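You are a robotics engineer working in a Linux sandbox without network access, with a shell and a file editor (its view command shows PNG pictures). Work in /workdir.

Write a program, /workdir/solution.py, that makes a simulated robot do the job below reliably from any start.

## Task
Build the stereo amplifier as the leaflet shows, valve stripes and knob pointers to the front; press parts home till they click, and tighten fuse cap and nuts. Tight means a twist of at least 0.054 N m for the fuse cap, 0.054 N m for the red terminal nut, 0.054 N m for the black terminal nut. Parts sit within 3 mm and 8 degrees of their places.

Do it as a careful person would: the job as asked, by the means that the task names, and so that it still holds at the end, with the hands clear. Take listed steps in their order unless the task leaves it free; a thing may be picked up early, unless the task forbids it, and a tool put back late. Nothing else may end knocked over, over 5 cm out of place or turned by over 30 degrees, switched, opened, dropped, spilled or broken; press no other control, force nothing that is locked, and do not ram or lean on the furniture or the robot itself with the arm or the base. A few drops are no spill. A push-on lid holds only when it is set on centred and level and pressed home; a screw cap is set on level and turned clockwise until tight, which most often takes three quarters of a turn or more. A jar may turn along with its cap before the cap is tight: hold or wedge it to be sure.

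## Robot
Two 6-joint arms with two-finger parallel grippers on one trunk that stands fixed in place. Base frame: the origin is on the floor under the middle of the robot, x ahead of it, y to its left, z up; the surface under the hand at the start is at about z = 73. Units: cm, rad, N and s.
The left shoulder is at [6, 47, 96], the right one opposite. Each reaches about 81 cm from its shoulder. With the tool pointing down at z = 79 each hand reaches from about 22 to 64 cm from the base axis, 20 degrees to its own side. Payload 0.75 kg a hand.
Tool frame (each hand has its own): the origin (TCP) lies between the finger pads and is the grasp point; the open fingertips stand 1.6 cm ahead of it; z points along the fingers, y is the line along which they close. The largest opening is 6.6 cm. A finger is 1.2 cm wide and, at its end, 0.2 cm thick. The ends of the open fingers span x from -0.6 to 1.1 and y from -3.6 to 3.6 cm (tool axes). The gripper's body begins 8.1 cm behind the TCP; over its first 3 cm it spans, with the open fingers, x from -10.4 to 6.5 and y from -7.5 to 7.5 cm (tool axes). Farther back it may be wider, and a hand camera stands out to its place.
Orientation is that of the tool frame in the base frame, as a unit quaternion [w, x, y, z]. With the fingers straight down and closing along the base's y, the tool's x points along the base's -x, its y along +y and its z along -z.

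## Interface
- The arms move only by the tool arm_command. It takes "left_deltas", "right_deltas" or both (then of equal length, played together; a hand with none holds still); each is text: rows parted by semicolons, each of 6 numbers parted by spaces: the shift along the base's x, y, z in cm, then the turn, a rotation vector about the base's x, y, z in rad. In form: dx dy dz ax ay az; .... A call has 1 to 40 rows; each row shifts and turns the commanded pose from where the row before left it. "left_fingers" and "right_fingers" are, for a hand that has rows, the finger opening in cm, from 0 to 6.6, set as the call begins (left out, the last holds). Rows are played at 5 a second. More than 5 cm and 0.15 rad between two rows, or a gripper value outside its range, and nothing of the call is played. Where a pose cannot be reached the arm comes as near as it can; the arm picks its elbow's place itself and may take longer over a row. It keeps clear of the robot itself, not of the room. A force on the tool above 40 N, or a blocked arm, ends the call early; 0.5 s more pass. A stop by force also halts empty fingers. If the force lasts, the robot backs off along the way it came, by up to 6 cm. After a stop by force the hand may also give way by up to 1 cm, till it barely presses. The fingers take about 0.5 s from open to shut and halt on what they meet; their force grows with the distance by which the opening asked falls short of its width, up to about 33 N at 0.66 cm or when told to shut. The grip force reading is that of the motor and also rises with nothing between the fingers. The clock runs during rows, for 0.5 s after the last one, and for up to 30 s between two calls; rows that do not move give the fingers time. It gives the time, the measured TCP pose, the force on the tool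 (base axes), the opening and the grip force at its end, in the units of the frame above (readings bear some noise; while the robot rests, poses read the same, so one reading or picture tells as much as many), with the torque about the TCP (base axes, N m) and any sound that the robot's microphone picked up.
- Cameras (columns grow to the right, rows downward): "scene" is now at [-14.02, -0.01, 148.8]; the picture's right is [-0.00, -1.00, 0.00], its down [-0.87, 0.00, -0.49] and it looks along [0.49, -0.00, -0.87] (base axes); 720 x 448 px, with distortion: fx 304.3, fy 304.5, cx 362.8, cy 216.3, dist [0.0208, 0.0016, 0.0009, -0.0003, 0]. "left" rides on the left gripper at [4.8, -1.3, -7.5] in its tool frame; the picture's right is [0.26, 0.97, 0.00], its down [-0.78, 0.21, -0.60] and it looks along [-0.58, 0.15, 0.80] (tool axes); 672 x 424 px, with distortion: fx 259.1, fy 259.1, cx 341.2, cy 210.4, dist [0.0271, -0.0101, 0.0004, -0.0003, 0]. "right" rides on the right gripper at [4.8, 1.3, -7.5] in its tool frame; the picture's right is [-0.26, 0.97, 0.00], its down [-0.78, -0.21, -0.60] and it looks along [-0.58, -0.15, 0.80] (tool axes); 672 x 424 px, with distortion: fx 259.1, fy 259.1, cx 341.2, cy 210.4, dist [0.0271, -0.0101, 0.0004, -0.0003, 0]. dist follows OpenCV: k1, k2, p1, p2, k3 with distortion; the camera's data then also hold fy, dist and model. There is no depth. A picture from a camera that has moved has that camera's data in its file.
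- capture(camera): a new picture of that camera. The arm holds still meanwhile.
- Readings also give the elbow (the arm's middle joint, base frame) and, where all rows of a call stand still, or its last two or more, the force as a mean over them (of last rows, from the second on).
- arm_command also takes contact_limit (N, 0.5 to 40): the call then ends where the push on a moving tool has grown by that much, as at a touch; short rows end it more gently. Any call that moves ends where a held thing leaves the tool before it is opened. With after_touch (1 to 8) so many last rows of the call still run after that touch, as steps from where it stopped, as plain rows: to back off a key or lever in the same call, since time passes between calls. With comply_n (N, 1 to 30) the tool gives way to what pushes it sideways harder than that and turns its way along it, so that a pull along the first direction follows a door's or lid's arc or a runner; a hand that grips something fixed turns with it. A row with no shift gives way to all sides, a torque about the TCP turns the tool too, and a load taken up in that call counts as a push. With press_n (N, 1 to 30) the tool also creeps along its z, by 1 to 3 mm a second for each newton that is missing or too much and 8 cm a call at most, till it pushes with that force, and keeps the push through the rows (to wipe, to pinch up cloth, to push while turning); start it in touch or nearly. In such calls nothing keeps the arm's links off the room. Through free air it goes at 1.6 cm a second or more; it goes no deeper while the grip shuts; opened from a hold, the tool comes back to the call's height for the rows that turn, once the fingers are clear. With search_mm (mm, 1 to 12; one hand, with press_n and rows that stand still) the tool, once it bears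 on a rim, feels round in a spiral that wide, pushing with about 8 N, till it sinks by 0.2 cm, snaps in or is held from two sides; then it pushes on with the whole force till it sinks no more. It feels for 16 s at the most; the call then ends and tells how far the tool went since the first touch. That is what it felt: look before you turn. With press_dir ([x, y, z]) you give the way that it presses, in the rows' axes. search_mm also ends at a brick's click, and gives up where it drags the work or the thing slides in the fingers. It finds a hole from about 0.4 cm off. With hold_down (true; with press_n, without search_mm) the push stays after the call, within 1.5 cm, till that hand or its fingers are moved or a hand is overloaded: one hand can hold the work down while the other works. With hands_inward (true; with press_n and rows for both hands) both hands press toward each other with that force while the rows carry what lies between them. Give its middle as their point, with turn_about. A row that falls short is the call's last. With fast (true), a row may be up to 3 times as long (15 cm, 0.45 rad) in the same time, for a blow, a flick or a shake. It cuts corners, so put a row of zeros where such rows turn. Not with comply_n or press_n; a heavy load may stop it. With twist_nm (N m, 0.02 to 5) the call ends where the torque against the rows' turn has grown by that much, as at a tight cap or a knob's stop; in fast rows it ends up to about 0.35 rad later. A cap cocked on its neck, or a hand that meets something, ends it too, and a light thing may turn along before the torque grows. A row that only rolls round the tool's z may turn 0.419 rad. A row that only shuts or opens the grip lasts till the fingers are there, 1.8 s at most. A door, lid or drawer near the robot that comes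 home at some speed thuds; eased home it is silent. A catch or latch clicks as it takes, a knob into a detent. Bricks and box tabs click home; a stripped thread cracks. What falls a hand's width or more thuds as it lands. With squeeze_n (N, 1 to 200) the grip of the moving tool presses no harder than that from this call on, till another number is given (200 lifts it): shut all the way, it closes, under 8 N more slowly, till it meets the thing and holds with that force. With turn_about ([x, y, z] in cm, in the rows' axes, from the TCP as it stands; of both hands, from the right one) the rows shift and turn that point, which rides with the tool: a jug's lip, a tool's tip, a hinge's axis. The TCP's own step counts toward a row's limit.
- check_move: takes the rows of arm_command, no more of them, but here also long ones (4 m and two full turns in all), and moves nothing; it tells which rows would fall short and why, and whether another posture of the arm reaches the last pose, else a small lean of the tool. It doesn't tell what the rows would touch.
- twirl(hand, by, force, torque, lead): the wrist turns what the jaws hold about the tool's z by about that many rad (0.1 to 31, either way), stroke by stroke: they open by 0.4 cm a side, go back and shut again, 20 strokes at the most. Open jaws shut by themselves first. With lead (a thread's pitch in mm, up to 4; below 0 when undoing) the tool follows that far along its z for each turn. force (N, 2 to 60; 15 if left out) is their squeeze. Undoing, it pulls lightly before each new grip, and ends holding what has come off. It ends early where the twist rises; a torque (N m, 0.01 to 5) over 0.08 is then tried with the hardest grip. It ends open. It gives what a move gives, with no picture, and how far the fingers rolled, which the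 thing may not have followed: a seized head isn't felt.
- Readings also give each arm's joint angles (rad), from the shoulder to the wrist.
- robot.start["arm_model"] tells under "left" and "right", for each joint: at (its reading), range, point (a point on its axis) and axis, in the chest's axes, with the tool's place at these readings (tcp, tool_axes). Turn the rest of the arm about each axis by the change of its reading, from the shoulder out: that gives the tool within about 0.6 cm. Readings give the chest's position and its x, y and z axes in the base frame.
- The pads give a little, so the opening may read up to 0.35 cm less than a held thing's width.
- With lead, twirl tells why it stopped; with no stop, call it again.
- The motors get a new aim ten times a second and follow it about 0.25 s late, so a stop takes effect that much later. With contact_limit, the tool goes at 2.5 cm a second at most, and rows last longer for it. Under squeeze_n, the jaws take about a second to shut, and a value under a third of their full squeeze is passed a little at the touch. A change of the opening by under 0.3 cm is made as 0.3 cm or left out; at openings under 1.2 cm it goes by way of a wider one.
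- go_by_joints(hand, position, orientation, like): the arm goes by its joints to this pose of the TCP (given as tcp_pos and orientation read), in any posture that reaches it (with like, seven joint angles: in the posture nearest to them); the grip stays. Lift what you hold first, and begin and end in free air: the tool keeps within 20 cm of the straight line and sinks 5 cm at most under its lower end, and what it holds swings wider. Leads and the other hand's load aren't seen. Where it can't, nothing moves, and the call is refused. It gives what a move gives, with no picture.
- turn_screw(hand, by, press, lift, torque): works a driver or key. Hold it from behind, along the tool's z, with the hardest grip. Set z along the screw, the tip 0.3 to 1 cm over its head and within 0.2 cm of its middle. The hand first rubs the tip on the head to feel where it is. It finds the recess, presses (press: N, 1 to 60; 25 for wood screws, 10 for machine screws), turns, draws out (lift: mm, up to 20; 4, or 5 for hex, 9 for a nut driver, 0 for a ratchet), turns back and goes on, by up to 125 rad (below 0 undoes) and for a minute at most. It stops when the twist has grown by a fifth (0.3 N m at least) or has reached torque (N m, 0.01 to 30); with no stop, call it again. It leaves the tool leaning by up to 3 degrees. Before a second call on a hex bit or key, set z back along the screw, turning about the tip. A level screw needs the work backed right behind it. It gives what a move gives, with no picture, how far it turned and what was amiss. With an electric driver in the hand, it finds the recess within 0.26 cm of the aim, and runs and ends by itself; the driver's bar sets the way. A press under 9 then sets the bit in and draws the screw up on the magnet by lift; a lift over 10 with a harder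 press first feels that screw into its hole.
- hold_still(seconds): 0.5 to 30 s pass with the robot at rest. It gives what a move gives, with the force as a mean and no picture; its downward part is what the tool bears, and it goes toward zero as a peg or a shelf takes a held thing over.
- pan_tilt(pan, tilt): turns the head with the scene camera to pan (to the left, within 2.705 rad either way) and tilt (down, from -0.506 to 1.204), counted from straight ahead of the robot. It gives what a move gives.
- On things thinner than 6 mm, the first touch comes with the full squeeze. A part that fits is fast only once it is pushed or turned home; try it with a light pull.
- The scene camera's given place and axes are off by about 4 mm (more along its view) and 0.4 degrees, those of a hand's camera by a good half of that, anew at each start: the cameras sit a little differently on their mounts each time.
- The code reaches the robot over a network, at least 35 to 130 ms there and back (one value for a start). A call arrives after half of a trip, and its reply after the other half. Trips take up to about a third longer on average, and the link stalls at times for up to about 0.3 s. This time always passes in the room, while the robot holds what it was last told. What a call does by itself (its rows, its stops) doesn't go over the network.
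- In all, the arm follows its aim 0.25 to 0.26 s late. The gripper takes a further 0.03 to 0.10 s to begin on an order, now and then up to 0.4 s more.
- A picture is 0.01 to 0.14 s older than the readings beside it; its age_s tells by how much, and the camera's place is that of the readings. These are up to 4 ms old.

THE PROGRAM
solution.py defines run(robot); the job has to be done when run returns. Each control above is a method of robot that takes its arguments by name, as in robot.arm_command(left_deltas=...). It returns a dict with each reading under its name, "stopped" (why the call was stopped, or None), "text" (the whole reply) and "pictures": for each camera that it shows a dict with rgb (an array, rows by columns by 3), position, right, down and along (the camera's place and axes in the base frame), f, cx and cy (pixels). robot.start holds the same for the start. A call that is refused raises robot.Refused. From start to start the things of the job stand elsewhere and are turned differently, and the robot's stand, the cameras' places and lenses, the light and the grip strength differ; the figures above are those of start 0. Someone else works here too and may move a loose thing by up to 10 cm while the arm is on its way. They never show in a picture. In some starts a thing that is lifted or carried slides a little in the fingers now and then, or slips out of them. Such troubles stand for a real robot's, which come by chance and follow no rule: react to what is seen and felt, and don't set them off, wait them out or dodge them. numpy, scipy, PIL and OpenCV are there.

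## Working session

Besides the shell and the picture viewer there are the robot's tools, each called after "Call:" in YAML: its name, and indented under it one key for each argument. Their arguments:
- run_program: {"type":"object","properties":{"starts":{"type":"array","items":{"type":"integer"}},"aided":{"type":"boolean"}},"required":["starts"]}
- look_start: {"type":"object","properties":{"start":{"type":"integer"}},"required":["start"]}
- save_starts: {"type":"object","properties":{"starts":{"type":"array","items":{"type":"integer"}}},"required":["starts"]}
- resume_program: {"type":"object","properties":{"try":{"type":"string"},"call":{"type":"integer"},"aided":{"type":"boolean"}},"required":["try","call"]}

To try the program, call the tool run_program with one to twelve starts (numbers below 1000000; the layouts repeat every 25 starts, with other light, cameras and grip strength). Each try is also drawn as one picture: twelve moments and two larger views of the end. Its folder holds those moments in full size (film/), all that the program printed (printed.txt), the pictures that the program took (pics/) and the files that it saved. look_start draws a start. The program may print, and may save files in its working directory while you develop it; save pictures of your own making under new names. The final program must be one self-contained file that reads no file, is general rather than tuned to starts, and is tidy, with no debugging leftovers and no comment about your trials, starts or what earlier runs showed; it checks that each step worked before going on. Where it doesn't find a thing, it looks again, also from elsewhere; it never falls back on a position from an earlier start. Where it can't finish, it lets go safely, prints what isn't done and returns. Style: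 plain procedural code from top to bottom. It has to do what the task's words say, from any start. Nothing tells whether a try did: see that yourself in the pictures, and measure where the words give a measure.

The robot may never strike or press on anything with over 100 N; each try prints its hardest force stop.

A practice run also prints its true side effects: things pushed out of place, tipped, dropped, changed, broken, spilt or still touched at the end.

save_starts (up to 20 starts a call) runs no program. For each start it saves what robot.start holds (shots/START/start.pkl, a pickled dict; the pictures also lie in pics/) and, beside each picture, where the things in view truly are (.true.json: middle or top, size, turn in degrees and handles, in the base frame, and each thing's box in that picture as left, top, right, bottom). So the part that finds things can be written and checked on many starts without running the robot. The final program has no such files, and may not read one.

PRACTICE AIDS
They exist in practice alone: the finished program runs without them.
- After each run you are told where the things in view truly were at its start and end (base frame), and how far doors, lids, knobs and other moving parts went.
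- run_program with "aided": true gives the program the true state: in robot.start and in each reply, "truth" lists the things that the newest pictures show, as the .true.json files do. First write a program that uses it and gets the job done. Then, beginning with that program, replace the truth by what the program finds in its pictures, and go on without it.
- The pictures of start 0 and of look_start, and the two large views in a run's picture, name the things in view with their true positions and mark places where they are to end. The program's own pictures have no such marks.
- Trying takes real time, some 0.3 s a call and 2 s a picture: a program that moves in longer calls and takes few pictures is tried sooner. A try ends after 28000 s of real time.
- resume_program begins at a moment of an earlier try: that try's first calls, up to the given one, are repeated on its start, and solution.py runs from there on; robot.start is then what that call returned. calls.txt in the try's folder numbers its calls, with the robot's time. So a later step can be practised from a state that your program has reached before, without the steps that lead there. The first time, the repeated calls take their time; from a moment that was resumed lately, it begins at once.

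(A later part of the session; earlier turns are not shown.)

```bash
cd /workdir && wc -l src/* && cp solution.py dev/main19.py && ls runs | tail -30
```

```text
    7 src/00_head.py
  109 src/10_geometry.py
   60 src/20_camera.py
  230 src/30_solids.py
   61 src/40_bench.py
  108 src/42_parts.py
   46 src/45_gripper.py
  202 src/50_arms.py
   99 src/52_paths.py
  200 src/55_locate.py
  109 src/56_fit.py
   21 src/57_survey.py
  104 src/60_plan.py
   70 src/62_inspect.py
  167 src/65_handle.py
   34 src/67_screw.py
 1627 total
010_start0
010_start12
010_start19
010_start4
011_start12
012_start12
013_start5
014_start12
014_start19
014_start5
015_start5
016_start1
016_start2
016_start3
016_start6
016_start7
016_start8
017_start5
018_start1
018_start2
018_start5
019_start10
019_start11
019_start13
019_start14
019_start15
019_start16
019_start17
019_start18
019_start9
```

```bash
cd /workdir && cat solution.py && cat dev/s.sh && cat dev/e.py
```

```text
import sys; sys.path.insert(0,'/workdir/dev')
from e import *
import traceback
rng=np.random.default_rng(start_no())
def put(part,place,rise):
    hand=part['hand'];arm=ARMS[hand];R=WORLD['robot']
    measure_in_hand(part,[take_view(hand)],(-0.3,0,0.3))
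    if not travel(hand,hover(part,place,rise+2.2)): return False
    watched=rise and watch(part)
    measure_in_hand(part,[take_view(hand)]+([watched] if watched else []))
    for attempt in range(7):
        if not grips(hand,part) or not come_down(hand,place@inverse(part['pose']),rise+1.1): return False
        before=part['pose']
        if watched: measure_in_hand(part,[take_view(hand),take_view(OTHER[hand])],spread=GRIP_SPREAD)
        point=apply(part['pose'],part['foot']*Z);goal=place@inverse(part['pose'])
        off=rot(rng.uniform(0,6.3)*Z)@X*(.15 if attempt<4 and rise else 0);goal=shifted(goal,off)
        lower(hand,point,apply(goal,point)+(rise-.1)*Z)
        log('hover',hand,point,goal,bearing(hand))
        h0=height=sink(hand,point,goal);n=R.n;mode='direct'
        if not rise: return True
        if height>rise-.25:
            if attempt%2 and attempt<4:
                mode='builtin';push_down(hand,point,goal,8);a=arm['aim']-arm['q']
                r=command(hand,[STILL]*5,press_n=6,press_dir=[0,0,-1],search_mm=5)
                if not r['cut short']: arm['aim']=arm['q']+a
                log('search',hand,point,goal,bearing(hand));height=height_over(hand,point,goal)
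            else:
                mode='own'
                for i in range(2):
                    if not feel_for_hole(hand,point,goal): break
                    height=sink(hand,point,goal)
                    if height<rise-.25: break
        n=R.n-n;before=part['pose']
        if watched: measure_in_hand(part,[take_view(hand),take_view(OTHER[hand])],(-.15,0,.15))
        P=part_pose(part)
        print('  RESULT',mode,n,'h0 %.1f h %.1f of %.1f'%(h0*10,height*10,rise*10),'seen',f1((apply(P,part['foot']*Z)-apply(place,part['foot']*Z))*10),'tilt %.1f'%np.degrees(np.arccos(P[2,2])),'turn',f1(np.degrees(difference(part['pose'],before)[3:])))
        if attempt>=3 and height<rise-.25: return True
        push_down(hand,point,goal,0);lift(hand,rise+2.2-height,rest=2)
    return False
def step(name,seat):
    R=WORLD['robot'];seat=on_bench(seat)
    c=[p for p in WORLD['parts'] if p['name']==name and not p['fitted']]
    if not c: return
    part=min(c,key=lambda p:np.linalg.norm(p['pose'][:3,3]-seat[:3,3]))
    for i in range(3):
        if not inspect(part): return
        move=plan_transfer(part,seat)
        if not move: print('  no plan');return
        h=move['hand'];print('  plan',h,'%.0f'%pitch_of(move['grasp']),move['last'],'%.1f'%move['cost'])
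        if not pick_up(part,h,move['grasp']): print('  pick failed');continue
        ok=put(part,move['place'],part['rise'] if move['last'] or 'rack' in part['rests'] else 0)
        point,goal=apply(part['pose'],part['foot']*Z),move['place']@inverse(part['pose'])
        if not ok:
            print('  PUT FAILED');sink(h,point,goal)
        clicked=press_home(h,point,goal,(8,14,19,24,28,32,36,40) if ok and move['last'] and part['fastening']=='click' else (3,))
        let_go(part)
        if move['last']: break
    else: return
    part['fitted']=True
    take_view(OTHER[h]);print('  clicked',clicked,truth_line(part))
    if not ok: return
    part['pose']=move['place']
    if part['fastening']=='click' and not clicked: print('  clicked on top',press_on_top(part));look_closely(part,[]);print('  ',truth_line(part))
def run(robot):
    R=begin(robot)
    for k in (0,2,6,8,10,12,17):
        name,seat=STEPS[k]
        print('==',name,R.n,'t',R.t,'cpu %.0f'%time.process_time())
        try: step(name,seat)
        except Exception: traceback.print_exc(file=sys.stdout)
        for h in SIDE:
            if ARMS[h]['load']: let_go(ARMS[h]['load'])
    for h in SIDE: go_home(h)
#!/bin/bash
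# short summary of a run's log
grep -v -E "^ +[0-9]+ (sink|push|hover|held|before|inspect|stroke|grip)" /workdir/runs/$1/out.txt | sed -e 's/  */ /g' -e "s/\['heard: a* *//" -e "s/'\]//" -e 's/ yaw / y/' -e 's/\.0 tilt /,t/' | awk '/^==/{printf "\n"} {printf "%s;", $0}' | cut -c1-${2:-420}
from x import *
from t import *
def start_no(): return int(os.getcwd().split('start')[-1].split('_')[0])
def f1(a,n=1): return '['+' '.join(('%.'+str(n)+'f')%v for v in np.ravel(a))+']'
def log(tag,*a):
    R=WORLD['robot']
    if tag in ('inspect','held','before','seated'):
        part,pose,views=a[:3];d=difference(pose,part_pose(part))
        R.note('fit',dict(tag=tag,name=part['name'],pose=pose,guess=part_pose(part),views=[v['n'] for v in views],match=a[3],index=[p is part for p in WORLD['parts']].index(True)))
        print(' ',R.n,tag,[v['n'] for v in views],f1([v['match'] for v in views],2),'d',f1(d[:3]*10),f1(np.degrees(d[3:]),0),f1(a[3:],2))
    elif tag in ('sink','push','hover','search'):
        h,p,goal,f=a;T=true_tool(h)
        print('   ',R.n,tag,f1((apply(T,p)-apply(goal,p))*10),f1(np.degrees(difference(T,goal)[3:])),'%.0f'%f,'F',f1(ARMS[h]['force'],0))
    else: print(' ',R.n,tag,*[f1(x,2) if isinstance(x,np.ndarray) else '%.2f'%x if isinstance(x,float) else x for x in a])
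L.log=log
def truth_line(part):
    R=WORLD['robot'];c=[x for x in R.truth or [] if x['name']==part['name']]
    if not c: return 'no truth'
    t=min(c,key=lambda x:np.linalg.norm(x['centre']-middle_of(part)-WORLD['off']));return f"TRUE {f1(t['centre']-WORLD['bench'][:3,3]+WORLD['off'])} yaw {t['yaw']} tilt {t['tilt']} z {f1(np.array(t['foot_top_z'])-79.2)}"
def begin(robot):
    """calibration, survey, and parts from the truth"""
    sys.stdout=open('out.txt','w',1);R=Rec(robot);s=start_no()%25
    set_up_arms(R);find_bench();off=WORLD['off']=WORLD['bench'][:3,3]-stand(s)
    T=truth_of(s);WORLD['parts']=[new_part(x['name'],shifted(true_pose(x),off)) for x in T]
    calibrate_arms();views=survey_views(20,(60,75));R.note('survey',[v['n'] for v in views])
    if s==5: R.all_truth.append(dict(name='pilot lamp jewel',centre=[44.8,-39.4,73.9],yaw=-29,tilt=90))
    for x in R.all_truth:
        if x['name'] not in [t['name'] for t in T]: T.append(x);WORLD['parts'].append(new_part(x['name'],shifted(true_pose(x),off)))
    for p in WORLD['parts']:
        if p['name'] in ('fuse cap','output transformer','pilot lamp jewel','black terminal nut') and p['pose'][2,2]<.99:
            m=middle_of(p);V=sorted([v for v in views if in_sight(v,project(v,m))],key=lambda v:np.linalg.norm(v['pose'][:3,3]-m))[:3];oth=joined([WORLD['fixtures'],parts_model(p)])
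            if V: p['pose']=max([fit_pose(chosen(p['model'],[0]),V,oth,stepped(p['pose'],frame(m),np.r_[0,0,0,0,0,a]),frame(m),RESTING_SPREAD) for a in np.arange(0,3.1 if p['symmetry']>2 else 1.5,.5)],key=lambda a:a[1])[0]
    print('parts',len(WORLD['parts']));return R
```

```bash
cd /workdir && for s in 9 10 11 14 15 16 17 18; do echo "#### $s"; grep -E "^==|RESULT|PUT FAILED|clicked|no plan|pick failed|plan |Error" runs/019_start$s/out.txt | sed -e 's/  */ /g' | cut -c1-130; done
```

```text
#### 9
== cartridge fuse 64 t 158.9 cpu 10
 plan right -15 True 1.1
 RESULT own 19 h0 15.0 h 3.4 of 16.5 seen [0.6 0.3 2.1] tilt 1.3 turn [0.3 -0.2 -0.1]
 RESULT direct 0 h0 11.4 h 11.4 of 16.5 seen [-0.4 0.4 7.9] tilt 6.2 turn [-0.0 3.0 -0.1]
 RESULT direct 0 h0 8.6 h 8.6 of 16.5 seen [2.7 3.2 11.0] tilt 3.7 turn [0.7 0.8 -0.4]
 RESULT direct 0 h0 4.8 h 4.8 of 16.5 seen [0.7 0.4 6.3] tilt 5.1 turn [0.1 -5.8 -0.1]
 clicked False TRUE [-6.4 0.0 1.6] yaw -139.0 tilt 0 z [0.0 3.2]
== pilot lamp jewel 187 t 298.7 cpu 17
== pointer knob 187 t 298.7 cpu 17
 plan left 0 True 0.8
 RESULT own 13 h0 12.7 h 1.3 of 14.0 seen [0.3 -0.6 2.1] tilt 1.0 turn [-0.1 -0.9 -0.4]
 RESULT builtin 2 h0 11.7 h 0.3 of 14.0 seen [0.7 0.8 0.6] tilt 4.2 turn [-1.3 2.6 0.2]
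 RESULT own 4 h0 12.3 h 5.8 of 14.0 seen [0.3 -0.7 6.0] tilt 5.5 turn [0.1 -0.3 -0.2]
 RESULT builtin 2 h0 13.1 h 0.3 of 14.0 seen [0.4 -0.2 1.0] tilt 0.1 turn [-0.1 -0.4 -0.1]
 clicked False TRUE [-6.0 9.8 1.4] yaw -91.0 tilt 0 z [0.3 2.4]
 clicked on top False
== output transformer 313 t 454.9 cpu 23
== smoothing capacitor 318 t 474.2 cpu 24
== small driver valve 322 t 483.2 cpu 25
 no plan
== output valve 333 t 523.6 cpu 34
 plan left -15 True 0.7
 RESULT own 12 h0 14.1 h 2.0 of 13.5 seen [-0.1 -0.0 2.3] tilt 0.9 turn [0.7 -0.5 0.3]
 RESULT direct 0 h0 1.9 h 1.9 of 13.5 seen [-0.3 -0.1 2.2] tilt 0.2 turn [0.2 0.0 0.2]
 RESULT direct 0 h0 1.8 h 1.8 of 13.5 seen [-0.3 -0.1 2.3] tilt 0.5 turn [0.2 -0.1 0.2]
 RESULT builtin 2 h0 13.8 h 1.1 of 13.5 seen [-0.5 0.1 2.1] tilt 3.0 turn [0.4 1.4 0.7]
 clicked True TRUE [-0.0 10.5 4.8] yaw -90.0 tilt 0 z [0.2 9.5]
#### 10
== cartridge fuse 62 t 137.3 cpu 10
 plan right -25 True 1.3
 RESULT direct 0 h0 -1.5 h -1.5 of 16.5 seen [-0.2 -0.3 -0.7] tilt 2.1 turn [0.1 -0.0 -0.1]
 RESULT builtin 2 h0 15.5 h -2.0 of 16.5 seen [-1.6 -1.8 -1.3] tilt 2.2 turn [-0.2 2.1 0.1]
 RESULT own 24 h0 16.6 h -3.2 of 16.5 seen [1.3 -0.8 -1.0] tilt 20.0 turn [-0.5 -15.8 0.2]
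 PUT FAILED
 clicked False TRUE [-11.7 0.9 -4.9] yaw -175.0 tilt 90 z [-5.3 -4.4]
== pilot lamp jewel 202 t 307.3 cpu 14
== pointer knob 202 t 307.3 cpu 14
 plan left 15 True 0.8
 RESULT own 14 h0 13.8 h 2.1 of 14.0 seen [0.0 -0.2 2.1] tilt 0.4 turn [0.2 0.7 0.0]
 RESULT builtin 2 h0 13.7 h 4.2 of 14.0 seen [-0.2 -0.1 4.2] tilt 2.4 turn [0.2 2.0 1.1]
 RESULT own 11 h0 13.5 h 2.1 of 14.0 seen [0.2 -0.4 2.3] tilt 0.7 turn [-0.1 0.3 0.2]
 RESULT builtin 2 h0 12.1 h 1.2 of 14.0 seen [0.1 -0.3 1.9] tilt 1.0 turn [0.1 0.3 0.8]
 clicked True TRUE [-6.0 9.8 1.4] yaw -90.0 tilt 0 z [0.3 2.4]
== output transformer 312 t 454.9 cpu 21
 plan left 115 False 6.6
 plan left -45 True 1.8
 RESULT direct 0 h0 2.6 h 2.6 of 10.5 seen [-0.3 -0.5 2.9] tilt 1.2 turn [1.3 -0.5 -0.1]
 RESULT builtin 2 h0 11.7 h 2.5 of 10.5 seen [0.1 0.1 2.8] tilt 0.6 turn [-0.4 -0.8 -1.0]
 RESULT own 12 h0 10.7 h 2.9 of 10.5 seen [0.2 -0.3 3.4] tilt 1.7 turn [0.3 1.4 0.5]
 RESULT direct 0 h0 2.5 h 2.5 of 10.5 seen [-0.1 -0.2 2.9] tilt 1.0 turn [-0.0 0.4 -0.4]
 clicked True TRUE [7.0 13.3 3.3] yaw 90.0 tilt 0 z [0.2 6.4]
== smoothing capacitor 456 t 641.5 cpu 29
 plan left -90 False 10.2
 plan left 53 False 5.5
 plan left 15 True 0.6
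 RESULT own 8 h0 10.9 h 0.9 of 11.5 seen [-0.2 -0.8 1.1] tilt 0.3 turn [0.7 -0.7 0.2]
 RESULT builtin 2 h0 11.2 h 0.1 of 11.5 seen [-0.5 -0.2 0.6] tilt 3.0 turn [1.0 -2.1 0.3]
 RESULT own 24 h0 11.2 h 11.2 of 11.5 seen [-0.4 0.4 9.4] tilt 1.3 turn [0.8 -2.7 0.3]
 RESULT builtin 2 h0 9.8 h 0.1 of 11.5 seen [0.3 0.4 0.5] tilt 3.2 turn [0.1 -2.9 0.1]
 clicked True TRUE [7.0 7.0 2.9] yaw 126.0 tilt 0 z [0.0 5.8]
== small driver valve 638 t 902.2 cpu 41
 plan right -15 True 1.1
 RESULT own 36 h0 7.2 h 4.9 of 6.5 seen [0.3 0.7 5.1] tilt 4.9 turn [-0.3 -4.2 1.3]
 RESULT builtin 2 h0 7.3 h 1.0 of 6.5 seen [-0.1 0.7 4.3] tilt 4.8 turn [-0.3 3.5 1.9]
 RESULT own 35 h0 8.6 h 5.6 of 6.5 seen [-0.6 -0.9 7.0] tilt 7.5 turn [1.2 1.3 2.1]
 RESULT builtin 2 h0 6.3 h 3.2 of 6.5 seen [0.2 0.9 4.8] tilt 11.1 turn [-0.1 -12.8 0.7]
 clicked True TRUE [-2.6 -5.3 3.1] yaw -94.0 tilt 1 z [0.3 5.9]
== output valve 802 t 1145.8 cpu 50
 plan left 0 True 0.3
 RESULT direct 0 h0 2.1 h 2.1 of 13.5 seen [0.1 -0.1 2.0] tilt 0.6 turn [0.1 0.0 -0.0]
 RESULT builtin 2 h0 13.9 h 1.3 of 13.5 seen [-0.1 0.1 2.2] tilt 2.3 turn [0.1 -2.2 0.1]
 RESULT direct 0 h0 1.8 h 1.8 of 13.5 seen [-0.1 -0.0 1.8] tilt 1.4 turn [0.1 -0.1 0.3]
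 RESULT builtin 2 h0 14.2 h 13.6 of 13.5 seen [2.9 -2.2 14.1] tilt 0.6 turn [-0.0 0.4 -0.1]
 RESULT direct 0 h0 1.7 h 1.7 of 13.5 seen [0.1 -0.1 1.8] tilt 0.4 turn [0.1 -0.0 0.1]
 clicked True TRUE [-0.0 10.5 4.8] yaw -90.0 tilt 0 z [0.2 9.5]
#### 11
== cartridge fuse 64 t 155.9 cpu 11
 plan right -25 True 1.5
 PUT FAILED
 clicked False TRUE [7.3 -35.5 -3.6] yaw -105.0 tilt 0 z [-5.2 -2.0]
== pilot lamp jewel 87 t 188.8 cpu 12
== pointer knob 87 t 188.8 cpu 12
 plan left -15 True 1.0
 RESULT direct 0 h0 1.5 h 1.5 of 14.0 seen [1.9 -2.1 0.1] tilt 2.3 turn [-0.3 -0.0 0.1]
 RESULT builtin 2 h0 12.3 h -0.8 of 14.0 seen [1.3 -2.3 -1.1] tilt 1.2 turn [-0.2 -2.1 -0.2]
 RESULT direct 0 h0 10.7 h 10.7 of 14.0 seen [1.0 -1.7 10.8] tilt 1.4 turn [-0.5 -0.9 -0.8]
 RESULT builtin 2 h0 11.9 h 0.1 of 14.0 seen [1.1 -2.3 0.1] tilt 0.6 turn [-0.0 -0.9 -0.2]
 clicked True TRUE [-6.0 9.8 1.4] yaw -90.0 tilt 0 z [0.3 2.4]
== output transformer 189 t 320.0 cpu 17
 plan left -45 True 3.6
 RESULT own 11 h0 9.6 h 2.5 of 10.5 seen [0.7 -0.2 2.7] tilt 0.7 turn [-0.3 1.2 0.7]
 RESULT builtin 2 h0 12.2 h 2.8 of 10.5 seen [0.6 -0.4 3.4] tilt 2.5 turn [-0.0 -0.5 0.9]
 RESULT direct 0 h0 2.9 h 2.9 of 10.5 seen [3.5 -2.3 3.5] tilt 2.7 turn [0.7 0.1 -0.3]
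 RESULT builtin 2 h0 8.9 h 2.5 of 10.5 seen [3.4 -1.9 2.8] tilt 3.3 turn [-1.7 -0.9 1.0]
 clicked False TRUE [7.3 13.1 3.4] yaw 89.0 tilt 0 z [0.3 6.5]
 clicked on top False
== smoothing capacitor 361 t 560.5 cpu 25
 no plan
== small driver valve 365 t 570.4 cpu 27
 plan right -25 True 1.5
 RESULT own 24 h0 5.8 h 5.8 of 6.5 seen [1.7 -0.9 6.7] tilt 5.8 turn [-0.3 -5.6 0.6]
 RESULT builtin 2 h0 7.3 h 5.5 of 6.5 seen [2.7 -0.4 6.6] tilt 1.1 turn [-0.8 -1.0 0.5]
 RESULT own 24 h0 7.5 h 7.5 of 6.5 seen [1.4 2.3 7.2] tilt 7.5 turn [0.4 -8.4 -0.6]
 RESULT builtin 2 h0 7.4 h 0.9 of 6.5 seen [2.4 0.7 5.8] tilt 21.8 turn [-2.0 -21.1 1.0]
 clicked False TRUE [-13.1 1.0 -4.1] yaw 171.0 tilt 90 z [-5.4 -2.9]
 clicked on top False
== output valve 525 t 816.6 cpu 37
 plan left -15 True 1.2
 RESULT own 24 h0 14.6 h 14.6 of 13.5 seen [0.7 -5.2 15.5] tilt 0.4 turn [0.3 -0.1 0.3]
 RESULT builtin 2 h0 15.1 h 2.5 of 13.5 seen [3.0 -1.0 2.5] tilt 0.6 turn [0.2 0.1 -0.3]
 RESULT own 14 h0 15.3 h 8.0 of 13.5 seen [2.9 -0.9 8.0] tilt 5.7 turn [-0.0 -2.9 0.2]
 RESULT builtin 2 h0 14.5 h 2.3 of 13.5 seen [-0.1 0.0 2.4] tilt 0.7 turn [0.0 -2.6 -0.0]
 clicked True TRUE [-0.0 10.5 4.8] yaw -90.0 tilt 0 z [0.2 9.5]
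#### 14
== cartridge fuse 61 t 121.3 cpu 10
 plan right -25 True 1.3
 RESULT direct 0 h0 -1.3 h -1.3 of 16.5 seen [-1.0 -3.0 -1.8] tilt 5.6 turn [-0.4 6.2 0.2]
 RESULT direct 0 h0 2.3 h 2.3 of 16.5 seen [-0.8 -1.4 2.5] tilt 1.0 turn [-0.7 5.8 0.3]
 RESULT direct 0 h0 5.1 h 5.1 of 16.5 seen [0.0 0.5 5.9] tilt 7.9 turn [0.2 -2.0 -0.1]
 RESULT direct 0 h0 -1.3 h -1.3 of 16.5 seen [-0.2 -2.1 -1.5] tilt 3.5 turn [-0.5 8.0 0.2]
 clicked False TRUE [-6.4 0.0 1.6] yaw -147.0 tilt 0 z [0.0 3.2]
== pilot lamp jewel 179 t 249.4 cpu 17
== pointer knob 184 t 261.7 cpu 18
 plan left 15 True 0.7
 RESULT own 7 h0 12.6 h 2.2 of 14.0 seen [0.0 0.1 -1.7] tilt 1.7 turn [1.0 1.5 -0.1]
 RESULT direct 0 h0 10.3 h 10.3 of 14.0 seen [0.2 -2.2 13.7] tilt 1.3 turn [-0.7 -0.5 -0.1]
 RESULT own 11 h0 13.3 h 2.2 of 14.0 seen [-0.0 0.5 -2.3] tilt 1.6 turn [0.8 2.1 -0.4]
 RESULT direct 0 h0 9.9 h 9.9 of 14.0 seen [0.8 -1.6 9.3] tilt 1.1 turn [-0.3 0.8 -0.6]
 clicked False TRUE [-3.7 10.2 1.4] yaw -90.0 tilt 90 z [-0.4 3.3]
 clicked on top False
== output transformer 313 t 412.4 cpu 24
 plan left 35 True 2.9
 RESULT direct 0 h0 2.7 h 2.7 of 10.5 seen [0.4 -0.6 3.0] tilt 1.3 turn [0.6 -0.4 0.3]
 RESULT direct 0 h0 2.4 h 2.4 of 10.5 seen [0.2 -0.9 2.6] tilt 0.6 turn [0.4 -0.1 0.2]
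 RESULT direct 0 h0 2.7 h 2.7 of 10.5 seen [0.3 -0.3 3.1] tilt 0.9 turn [0.5 -0.4 0.3]
 RESULT direct 0 h0 2.2 h 2.2 of 10.5 seen [0.5 -0.6 2.8] tilt 0.7 turn [0.7 -0.3 0.3]
 clicked True TRUE [7.0 13.2 3.3] yaw 90.0 tilt 0 z [0.2 6.4]
== smoothing capacitor 413 t 537.3 cpu 31
 plan left 53 False 7.3
 plan left 15 True 0.6
 RESULT own 14 h0 9.8 h 0.2 of 11.5 seen [0.2 -0.6 0.7] tilt 2.3 turn [0.4 -2.1 0.1]
 RESULT direct 0 h0 0.3 h 0.3 of 11.5 seen [0.2 -0.1 0.6] tilt 0.6 turn [0.9 -0.6 0.3]
 RESULT direct 0 h0 0.6 h 0.6 of 11.5 seen [-0.6 -0.7 0.5] tilt 2.2 turn [0.1 0.9 0.0]
 RESULT builtin 2 h0 10.9 h 0.1 of 11.5 seen [-0.4 -0.9 0.5] tilt 2.8 turn [0.1 2.8 0.0]
 clicked True TRUE [7.0 6.9 2.9] yaw -169.0 tilt 0 z [0.0 5.8]
== small driver valve 551 t 718.9 cpu 39
 plan right -15 True 1.1
 RESULT own 14 h0 5.8 h 3.7 of 6.5 seen [0.2 0.6 4.5] tilt 6.7 turn [0.2 -6.3 0.5]
 RESULT builtin 2 h0 5.7 h 2.1 of 6.5 seen [0.3 0.8 4.8] tilt 8.3 turn [-0.6 -9.1 1.1]
 PUT FAILED
 clicked False TRUE [-2.7 -8.6 1.0] yaw 139.0 tilt 90 z [-0.3 2.3]
== output valve 655 t 862.7 cpu 46
 plan left 0 True 0.3
 RESULT direct 0 h0 2.4 h 2.4 of 13.5 seen [0.4 -0.1 2.7] tilt 0.7 turn [0.0 -0.2 0.1]
 RESULT builtin 2 h0 14.7 h 5.2 of 13.5 seen [0.1 0.2 5.5] tilt 2.3 turn [-0.2 1.9 0.9]
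 RESULT direct 0 h0 3.8 h 3.8 of 13.5 seen [0.1 0.1 4.5] tilt 2.8 turn [0.2 3.2 -0.4]
 RESULT direct 0 h0 2.4 h 2.4 of 13.5 seen [-0.0 -0.2 2.3] tilt 0.3 turn [0.1 -0.0 0.5]
 clicked True TRUE [-0.0 10.4 4.8] yaw -90.0 tilt 0 z [0.2 9.5]
#### 15
== cartridge fuse 62 t 143.0 cpu 10
 plan right -25 True 1.3
 RESULT direct 0 h0 -1.3 h -1.3 of 16.5 seen [-0.8 -1.5 -1.5] tilt 1.7 turn [0.1 2.5 -0.0]
 RESULT builtin 2 h0 16.3 h -3.0 of 16.5 seen [1.2 5.3 -0.3] tilt 8.9 turn [-1.0 -11.4 0.5]
 RESULT own 12 h0 17.1 h 6.7 of 16.5 seen [1.1 0.8 7.3] tilt 6.3 turn [1.2 -3.4 -0.4]
 RESULT direct 0 h0 7.5 h 7.5 of 16.5 seen [0.6 0.6 8.0] tilt 7.7 turn [0.9 4.6 -0.4]
 clicked False TRUE [-6.4 0.0 1.6] yaw -148.0 tilt 0 z [0.0 3.2]
== pilot lamp jewel 173 t 279.1 cpu 16
== pointer knob 173 t 279.1 cpu 16
 plan left 15 True 0.8
 RESULT own 23 h0 13.6 h 1.8 of 14.0 seen [0.2 -0.1 2.1] tilt 2.4 turn [0.3 -2.1 -0.5]
 RESULT builtin 2 h0 12.5 h 1.7 of 14.0 seen [-0.2 0.0 2.0] tilt 1.0 turn [-0.1 0.1 -0.5]
 RESULT own 16 h0 12.3 h 2.3 of 14.0 seen [0.1 -0.0 2.2] tilt 1.9 turn [0.0 1.0 -0.9]
 RESULT direct 0 h0 1.6 h 1.6 of 14.0 seen [-0.1 0.1 1.8] tilt 0.4 turn [0.2 0.2 0.0]
 clicked True TRUE [-6.0 9.8 1.4] yaw -89.0 tilt 0 z [0.3 2.4]
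== output transformer 300 t 451.3 cpu 22
 plan left 0 True 0.5
 RESULT direct 0 h0 2.8 h 2.8 of 10.5 seen [-0.4 -0.4 2.7] tilt 0.7 turn [0.2 -0.1 0.1]
 RESULT builtin 2 h0 11.7 h 2.3 of 10.5 seen [-0.1 -0.3 3.2] tilt 1.0 turn [0.5 -2.1 0.0]
 RESULT own 16 h0 10.0 h 2.9 of 10.5 seen [-0.3 -0.6 3.1] tilt 1.5 turn [-0.1 1.1 -0.1]
 RESULT direct 0 h0 2.6 h 2.6 of 10.5 seen [-0.1 -0.6 2.7] tilt 0.8 turn [-0.2 -0.2 -0.1]
 clicked True TRUE [7.0 13.3 3.3] yaw -90.0 tilt 0 z [0.2 6.4]
== smoothing capacitor 422 t 595.6 cpu 28
 plan left 60 False 7.9
 PUT FAILED
== small driver valve 456 t 670.6 cpu 33
 plan right -15 True 1.1
 pick failed
 plan right -15 True 1.1
 pick failed
 plan right -15 True 1.1
 pick failed
== output valve 476 t 720.6 cpu 41
#### 16
== cartridge fuse 62 t 139.7 cpu 10
 plan right -25 True 1.2
 RESULT direct 0 h0 -1.5 h -1.5 of 16.5 seen [-1.1 -2.3 -1.3] tilt 4.0 turn [0.2 3.3 -0.1]
 RESULT direct 0 h0 2.0 h 2.0 of 16.5 seen [-1.5 -2.1 1.8] tilt 1.2 turn [0.1 8.0 -0.0]
 RESULT own 11 h0 15.8 h 3.6 of 16.5 seen [-0.8 -1.8 3.2] tilt 0.5 turn [-0.1 7.5 0.0]
 RESULT builtin 2 h0 16.5 h -1.1 of 16.5 seen [-1.1 -2.0 -1.1] tilt 1.2 turn [0.1 0.6 -0.0]
 clicked False TRUE [-6.4 0.0 1.6] yaw -168.0 tilt 0 z [0.0 3.2]
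== pilot lamp jewel 190 t 285.3 cpu 17
== pointer knob 190 t 285.3 cpu 17
 plan left 15 True 0.7
 RESULT own 9 h0 12.5 h 1.6 of 14.0 seen [1.3 0.4 -1.5] tilt 4.3 turn [1.3 -3.4 0.5]
 RESULT builtin 2 h0 13.5 h 9.7 of 14.0 seen [0.0 -0.3 11.7] tilt 6.4 turn [-2.5 6.7 -2.9]
 RESULT own 23 h0 13.7 h 10.1 of 14.0 seen [-0.1 -0.1 10.6] tilt 3.5 turn [-0.1 1.4 -1.4]
 RESULT builtin 2 h0 13.6 h 1.7 of 14.0 seen [0.6 0.2 -1.4] tilt 0.4 turn [0.3 0.7 -2.0]
 clicked True TRUE [-6.0 9.8 1.4] yaw -88.0 tilt 0 z [0.3 2.4]
== output transformer 307 t 451.4 cpu 23
 plan left -45 True 2.4
 pick failed
== smoothing capacitor 317 t 479.9 cpu 24
 plan left 90 False 8.7
 pick failed
 plan left 90 False 8.8
 pick failed
 plan left 90 False 8.7
 pick failed
== small driver valve 341 t 568.6 cpu 37
 plan right -15 True 1.1
 pick failed
 plan right -15 True 1.1
 pick failed
 plan right -15 True 1.1
 pick failed
== output valve 359 t 617.9 cpu 45
#### 17
== cartridge fuse 64 t 149.4 cpu 10
 plan right -25 True 1.5
 RESULT direct 0 h0 -1.5 h -1.5 of 16.5 seen [1.3 0.6 -0.7] tilt 2.8 turn [0.0 -2.2 -0.0]
 RESULT direct 0 h0 6.2 h 6.2 of 16.5 seen [-0.6 -0.6 6.6] tilt 8.7 turn [0.1 7.9 -0.0]
 RESULT direct 0 h0 7.5 h 7.5 of 16.5 seen [0.3 0.0 7.7] tilt 7.5 turn [0.2 -3.4 -0.1]
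 RESULT direct 0 h0 -1.2 h -1.2 of 16.5 seen [0.4 0.5 -1.4] tilt 5.4 turn [0.5 -2.5 -0.1]
 clicked False TRUE [-6.5 -0.1 1.6] yaw -88.0 tilt 0 z [0.0 3.2]
== pilot lamp jewel 191 t 285.3 cpu 14
== pointer knob 191 t 285.3 cpu 14
 plan left -15 True 1.0
 RESULT own 20 h0 13.6 h 3.1 of 14.0 seen [0.4 -2.4 2.3] tilt 5.1 turn [-0.7 -4.6 -0.4]
 RESULT builtin 2 h0 12.6 h 1.6 of 14.0 seen [0.4 -2.2 0.6] tilt 0.9 turn [-0.5 -1.9 -0.8]
 RESULT own 13 h0 13.2 h 1.8 of 14.0 seen [-0.3 -2.3 0.8] tilt 1.8 turn [1.2 -0.4 -0.4]
 RESULT direct 0 h0 0.4 h 0.4 of 14.0 seen [0.8 -2.2 -0.1] tilt 1.6 turn [0.6 1.1 0.0]
 clicked True TRUE [-6.1 9.7 1.4] yaw -88.0 tilt 0 z [0.3 2.4]
== output transformer 319 t 447.7 cpu 20
 plan left -45 True 3.4
 RESULT own 19 h0 12.2 h 4.0 of 10.5 seen [-1.5 0.0 3.9] tilt 3.4 turn [-0.5 0.8 -0.1]
 RESULT builtin 2 h0 13.1 h 3.5 of 10.5 seen [-5.0 1.6 3.7] tilt 2.9 turn [0.1 -2.3 0.0]
 RESULT direct 0 h0 2.6 h 2.6 of 10.5 seen [-4.2 1.3 2.6] tilt 0.8 turn [-0.1 0.2 -0.0]
 RESULT builtin 2 h0 12.6 h 2.6 of 10.5 seen [-5.1 1.6 3.4] tilt 2.2 turn [-0.5 -2.8 0.2]
 clicked True TRUE [6.5 13.4 3.3] yaw 90.0 tilt 0 z [0.2 6.4]
== smoothing capacitor 466 t 636.5 cpu 28
 no plan
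== small driver valve 471 t 653.8 cpu 30
 plan right -25 True 1.5
 RESULT own 40 h0 7.7 h 5.6 of 6.5 seen [-1.1 -0.0 4.8] tilt 2.7 turn [-0.4 3.2 0.3]
 RESULT builtin 2 h0 7.7 h 5.0 of 6.5 seen [-1.2 0.1 6.4] tilt 2.8 turn [-0.5 -2.4 -0.8]
 RESULT own 45 h0 7.7 h 5.9 of 6.5 seen [-0.8 -0.2 5.6] tilt 0.7 turn [-0.1 -0.1 0.2]
 RESULT builtin 2 h0 7.8 h 3.5 of 6.5 seen [-0.8 -0.3 4.6] tilt 4.6 turn [-0.4 -4.7 -0.3]
 clicked True TRUE [-2.6 -5.6 3.2] yaw -89.0 tilt 7 z [0.3 6.2]
== output valve 651 t 926.0 cpu 40
 plan left -25 True 1.2
 RESULT own 17 h0 14.1 h 1.6 of 13.5 seen [-4.5 0.4 2.5] tilt 2.0 turn [-0.4 2.0 -0.6]
 RESULT builtin 2 h0 14.2 h 2.0 of 13.5 seen [-6.0 1.0 2.1] tilt 2.0 turn [0.4 -1.4 -0.3]
 RESULT own 27 h0 14.5 h 1.9 of 13.5 seen [-4.4 0.7 2.2] tilt 2.2 turn [-0.8 5.2 -0.5]
 RESULT builtin 2 h0 14.7 h 4.9 of 13.5 seen [-4.3 0.0 5.6] tilt 3.1 turn [-1.0 -5.0 -0.0]
 clicked True TRUE [-0.4 10.5 4.8] yaw -89.0 tilt 0 z [0.2 9.5]
#### 18
== cartridge fuse 62 t 138.3 cpu 10
 plan right -25 True 1.3
 RESULT direct 0 h0 -1.0 h -1.0 of 16.5 seen [-2.2 -2.5 -1.0] tilt 7.5 turn [-0.1 7.0 0.0]
 RESULT direct 0 h0 8.5 h 8.5 of 16.5 seen [-0.9 -1.3 8.5] tilt 5.6 turn [-0.2 3.8 0.1]
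 RESULT direct 0 h0 10.2 h 10.2 of 16.5 seen [3.6 7.3 10.4] tilt 10.9 turn [1.3 -9.3 -0.6]
 RESULT builtin 2 h0 17.1 h 8.0 of 16.5 seen [1.5 9.1 10.0] tilt 1.9 turn [0.5 -2.4 -0.2]
 clicked False TRUE [-6.2 2.8 0.3] yaw -3.0 tilt 90 z [-0.1 0.8]
== pilot lamp jewel 173 t 273.8 cpu 17
== pointer knob 173 t 273.8 cpu 17
 plan left 15 True 0.7
 RESULT own 30 h0 14.1 h 2.6 of 14.0 seen [-2.0 -1.2 -1.4] tilt 1.3 turn [1.3 0.5 0.1]
 RESULT direct 0 h0 2.3 h 2.3 of 14.0 seen [-2.1 -1.3 2.6] tilt 1.0 turn [-0.0 -0.0 0.1]
 RESULT own 15 h0 13.7 h 2.1 of 14.0 seen [-2.5 -1.6 2.3] tilt 0.8 turn [0.2 -0.1 0.1]
 RESULT builtin 2 h0 13.9 h 2.2 of 14.0 seen [-2.6 -2.2 2.5] tilt 0.7 turn [0.1 -0.4 0.3]
 clicked True TRUE [-6.2 9.6 1.4] yaw -88.0 tilt 0 z [0.3 2.4]
== output transformer 304 t 432.3 cpu 22
 plan left 115 False 7.0
 pick failed
== smoothing capacitor 318 t 470.4 cpu 25
 plan left 68 True 5.6
 RESULT direct 0 h0 1.1 h 1.1 of 11.5 seen [-1.3 -0.1 1.2] tilt 0.9 turn [-0.1 -0.0 -0.2]
 RESULT builtin 2 h0 11.8 h 0.9 of 11.5 seen [-2.0 -0.4 1.2] tilt 4.4 turn [-0.2 4.3 -0.4]
 RESULT direct 0 h0 1.6 h 1.6 of 11.5 seen [-1.4 -0.3 1.2] tilt 0.1 turn [-0.4 1.4 -0.8]
 RESULT builtin 2 h0 11.1 h -0.2 of 11.5 seen [-1.7 -0.3 0.6] tilt 2.6 turn [-0.5 0.7 -0.8]
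 clicked True TRUE [6.8 6.9 2.9] yaw 57.0 tilt 0 z [0.0 5.8]
== small driver valve 420 t 606.3 cpu 31
 plan right -15 True 1.1
 RESULT own 37 h0 7.4 h 3.6 of 6.5 seen [-0.4 -0.8 4.7] tilt 3.9 turn [-1.6 3.9 0.7]
 RESULT builtin 2 h0 7.5 h 2.2 of 6.5 seen [0.0 -0.3 4.7] tilt 7.5 turn [-0.2 -8.0 -0.6]
 RESULT own 43 h0 7.8 h 5.5 of 6.5 seen [1.2 -3.3 8.0] tilt 0.1 turn [0.1 0.5 -0.5]
 RESULT builtin 2 h0 7.5 h 2.6 of 6.5 seen [-0.4 -1.2 4.7] tilt 6.3 turn [1.7 5.2 -0.8]
 clicked False TRUE [-2.7 -5.8 3.6] yaw -85.0 tilt 7 z [0.6 6.5]
 clicked on top False
== output valve 621 t 908.1 cpu 43
 plan left 0 True 0.3
 RESULT direct 0 h0 3.1 h 3.1 of 13.5 seen [-2.0 -1.0 3.7] tilt 3.2 turn [-0.1 2.8 0.6]
 RESULT builtin 2 h0 14.0 h 0.9 of 13.5 seen [-2.0 -0.6 2.6] tilt 2.4 turn [-0.9 0.9 -0.0]
 RESULT direct 0 h0 2.6 h 2.6 of 13.5 seen [-1.9 -1.5 2.6] tilt 0.9 turn [0.1 0.4 -0.1]
 RESULT direct 0 h0 2.0 h 2.0 of 13.5 seen [-2.0 -1.3 2.4] tilt 0.7 turn [0.0 0.6 0.2]
 clicked True TRUE [-0.2 10.4 4.8] yaw -90.0 tilt 0 z [0.2 9.5]
```

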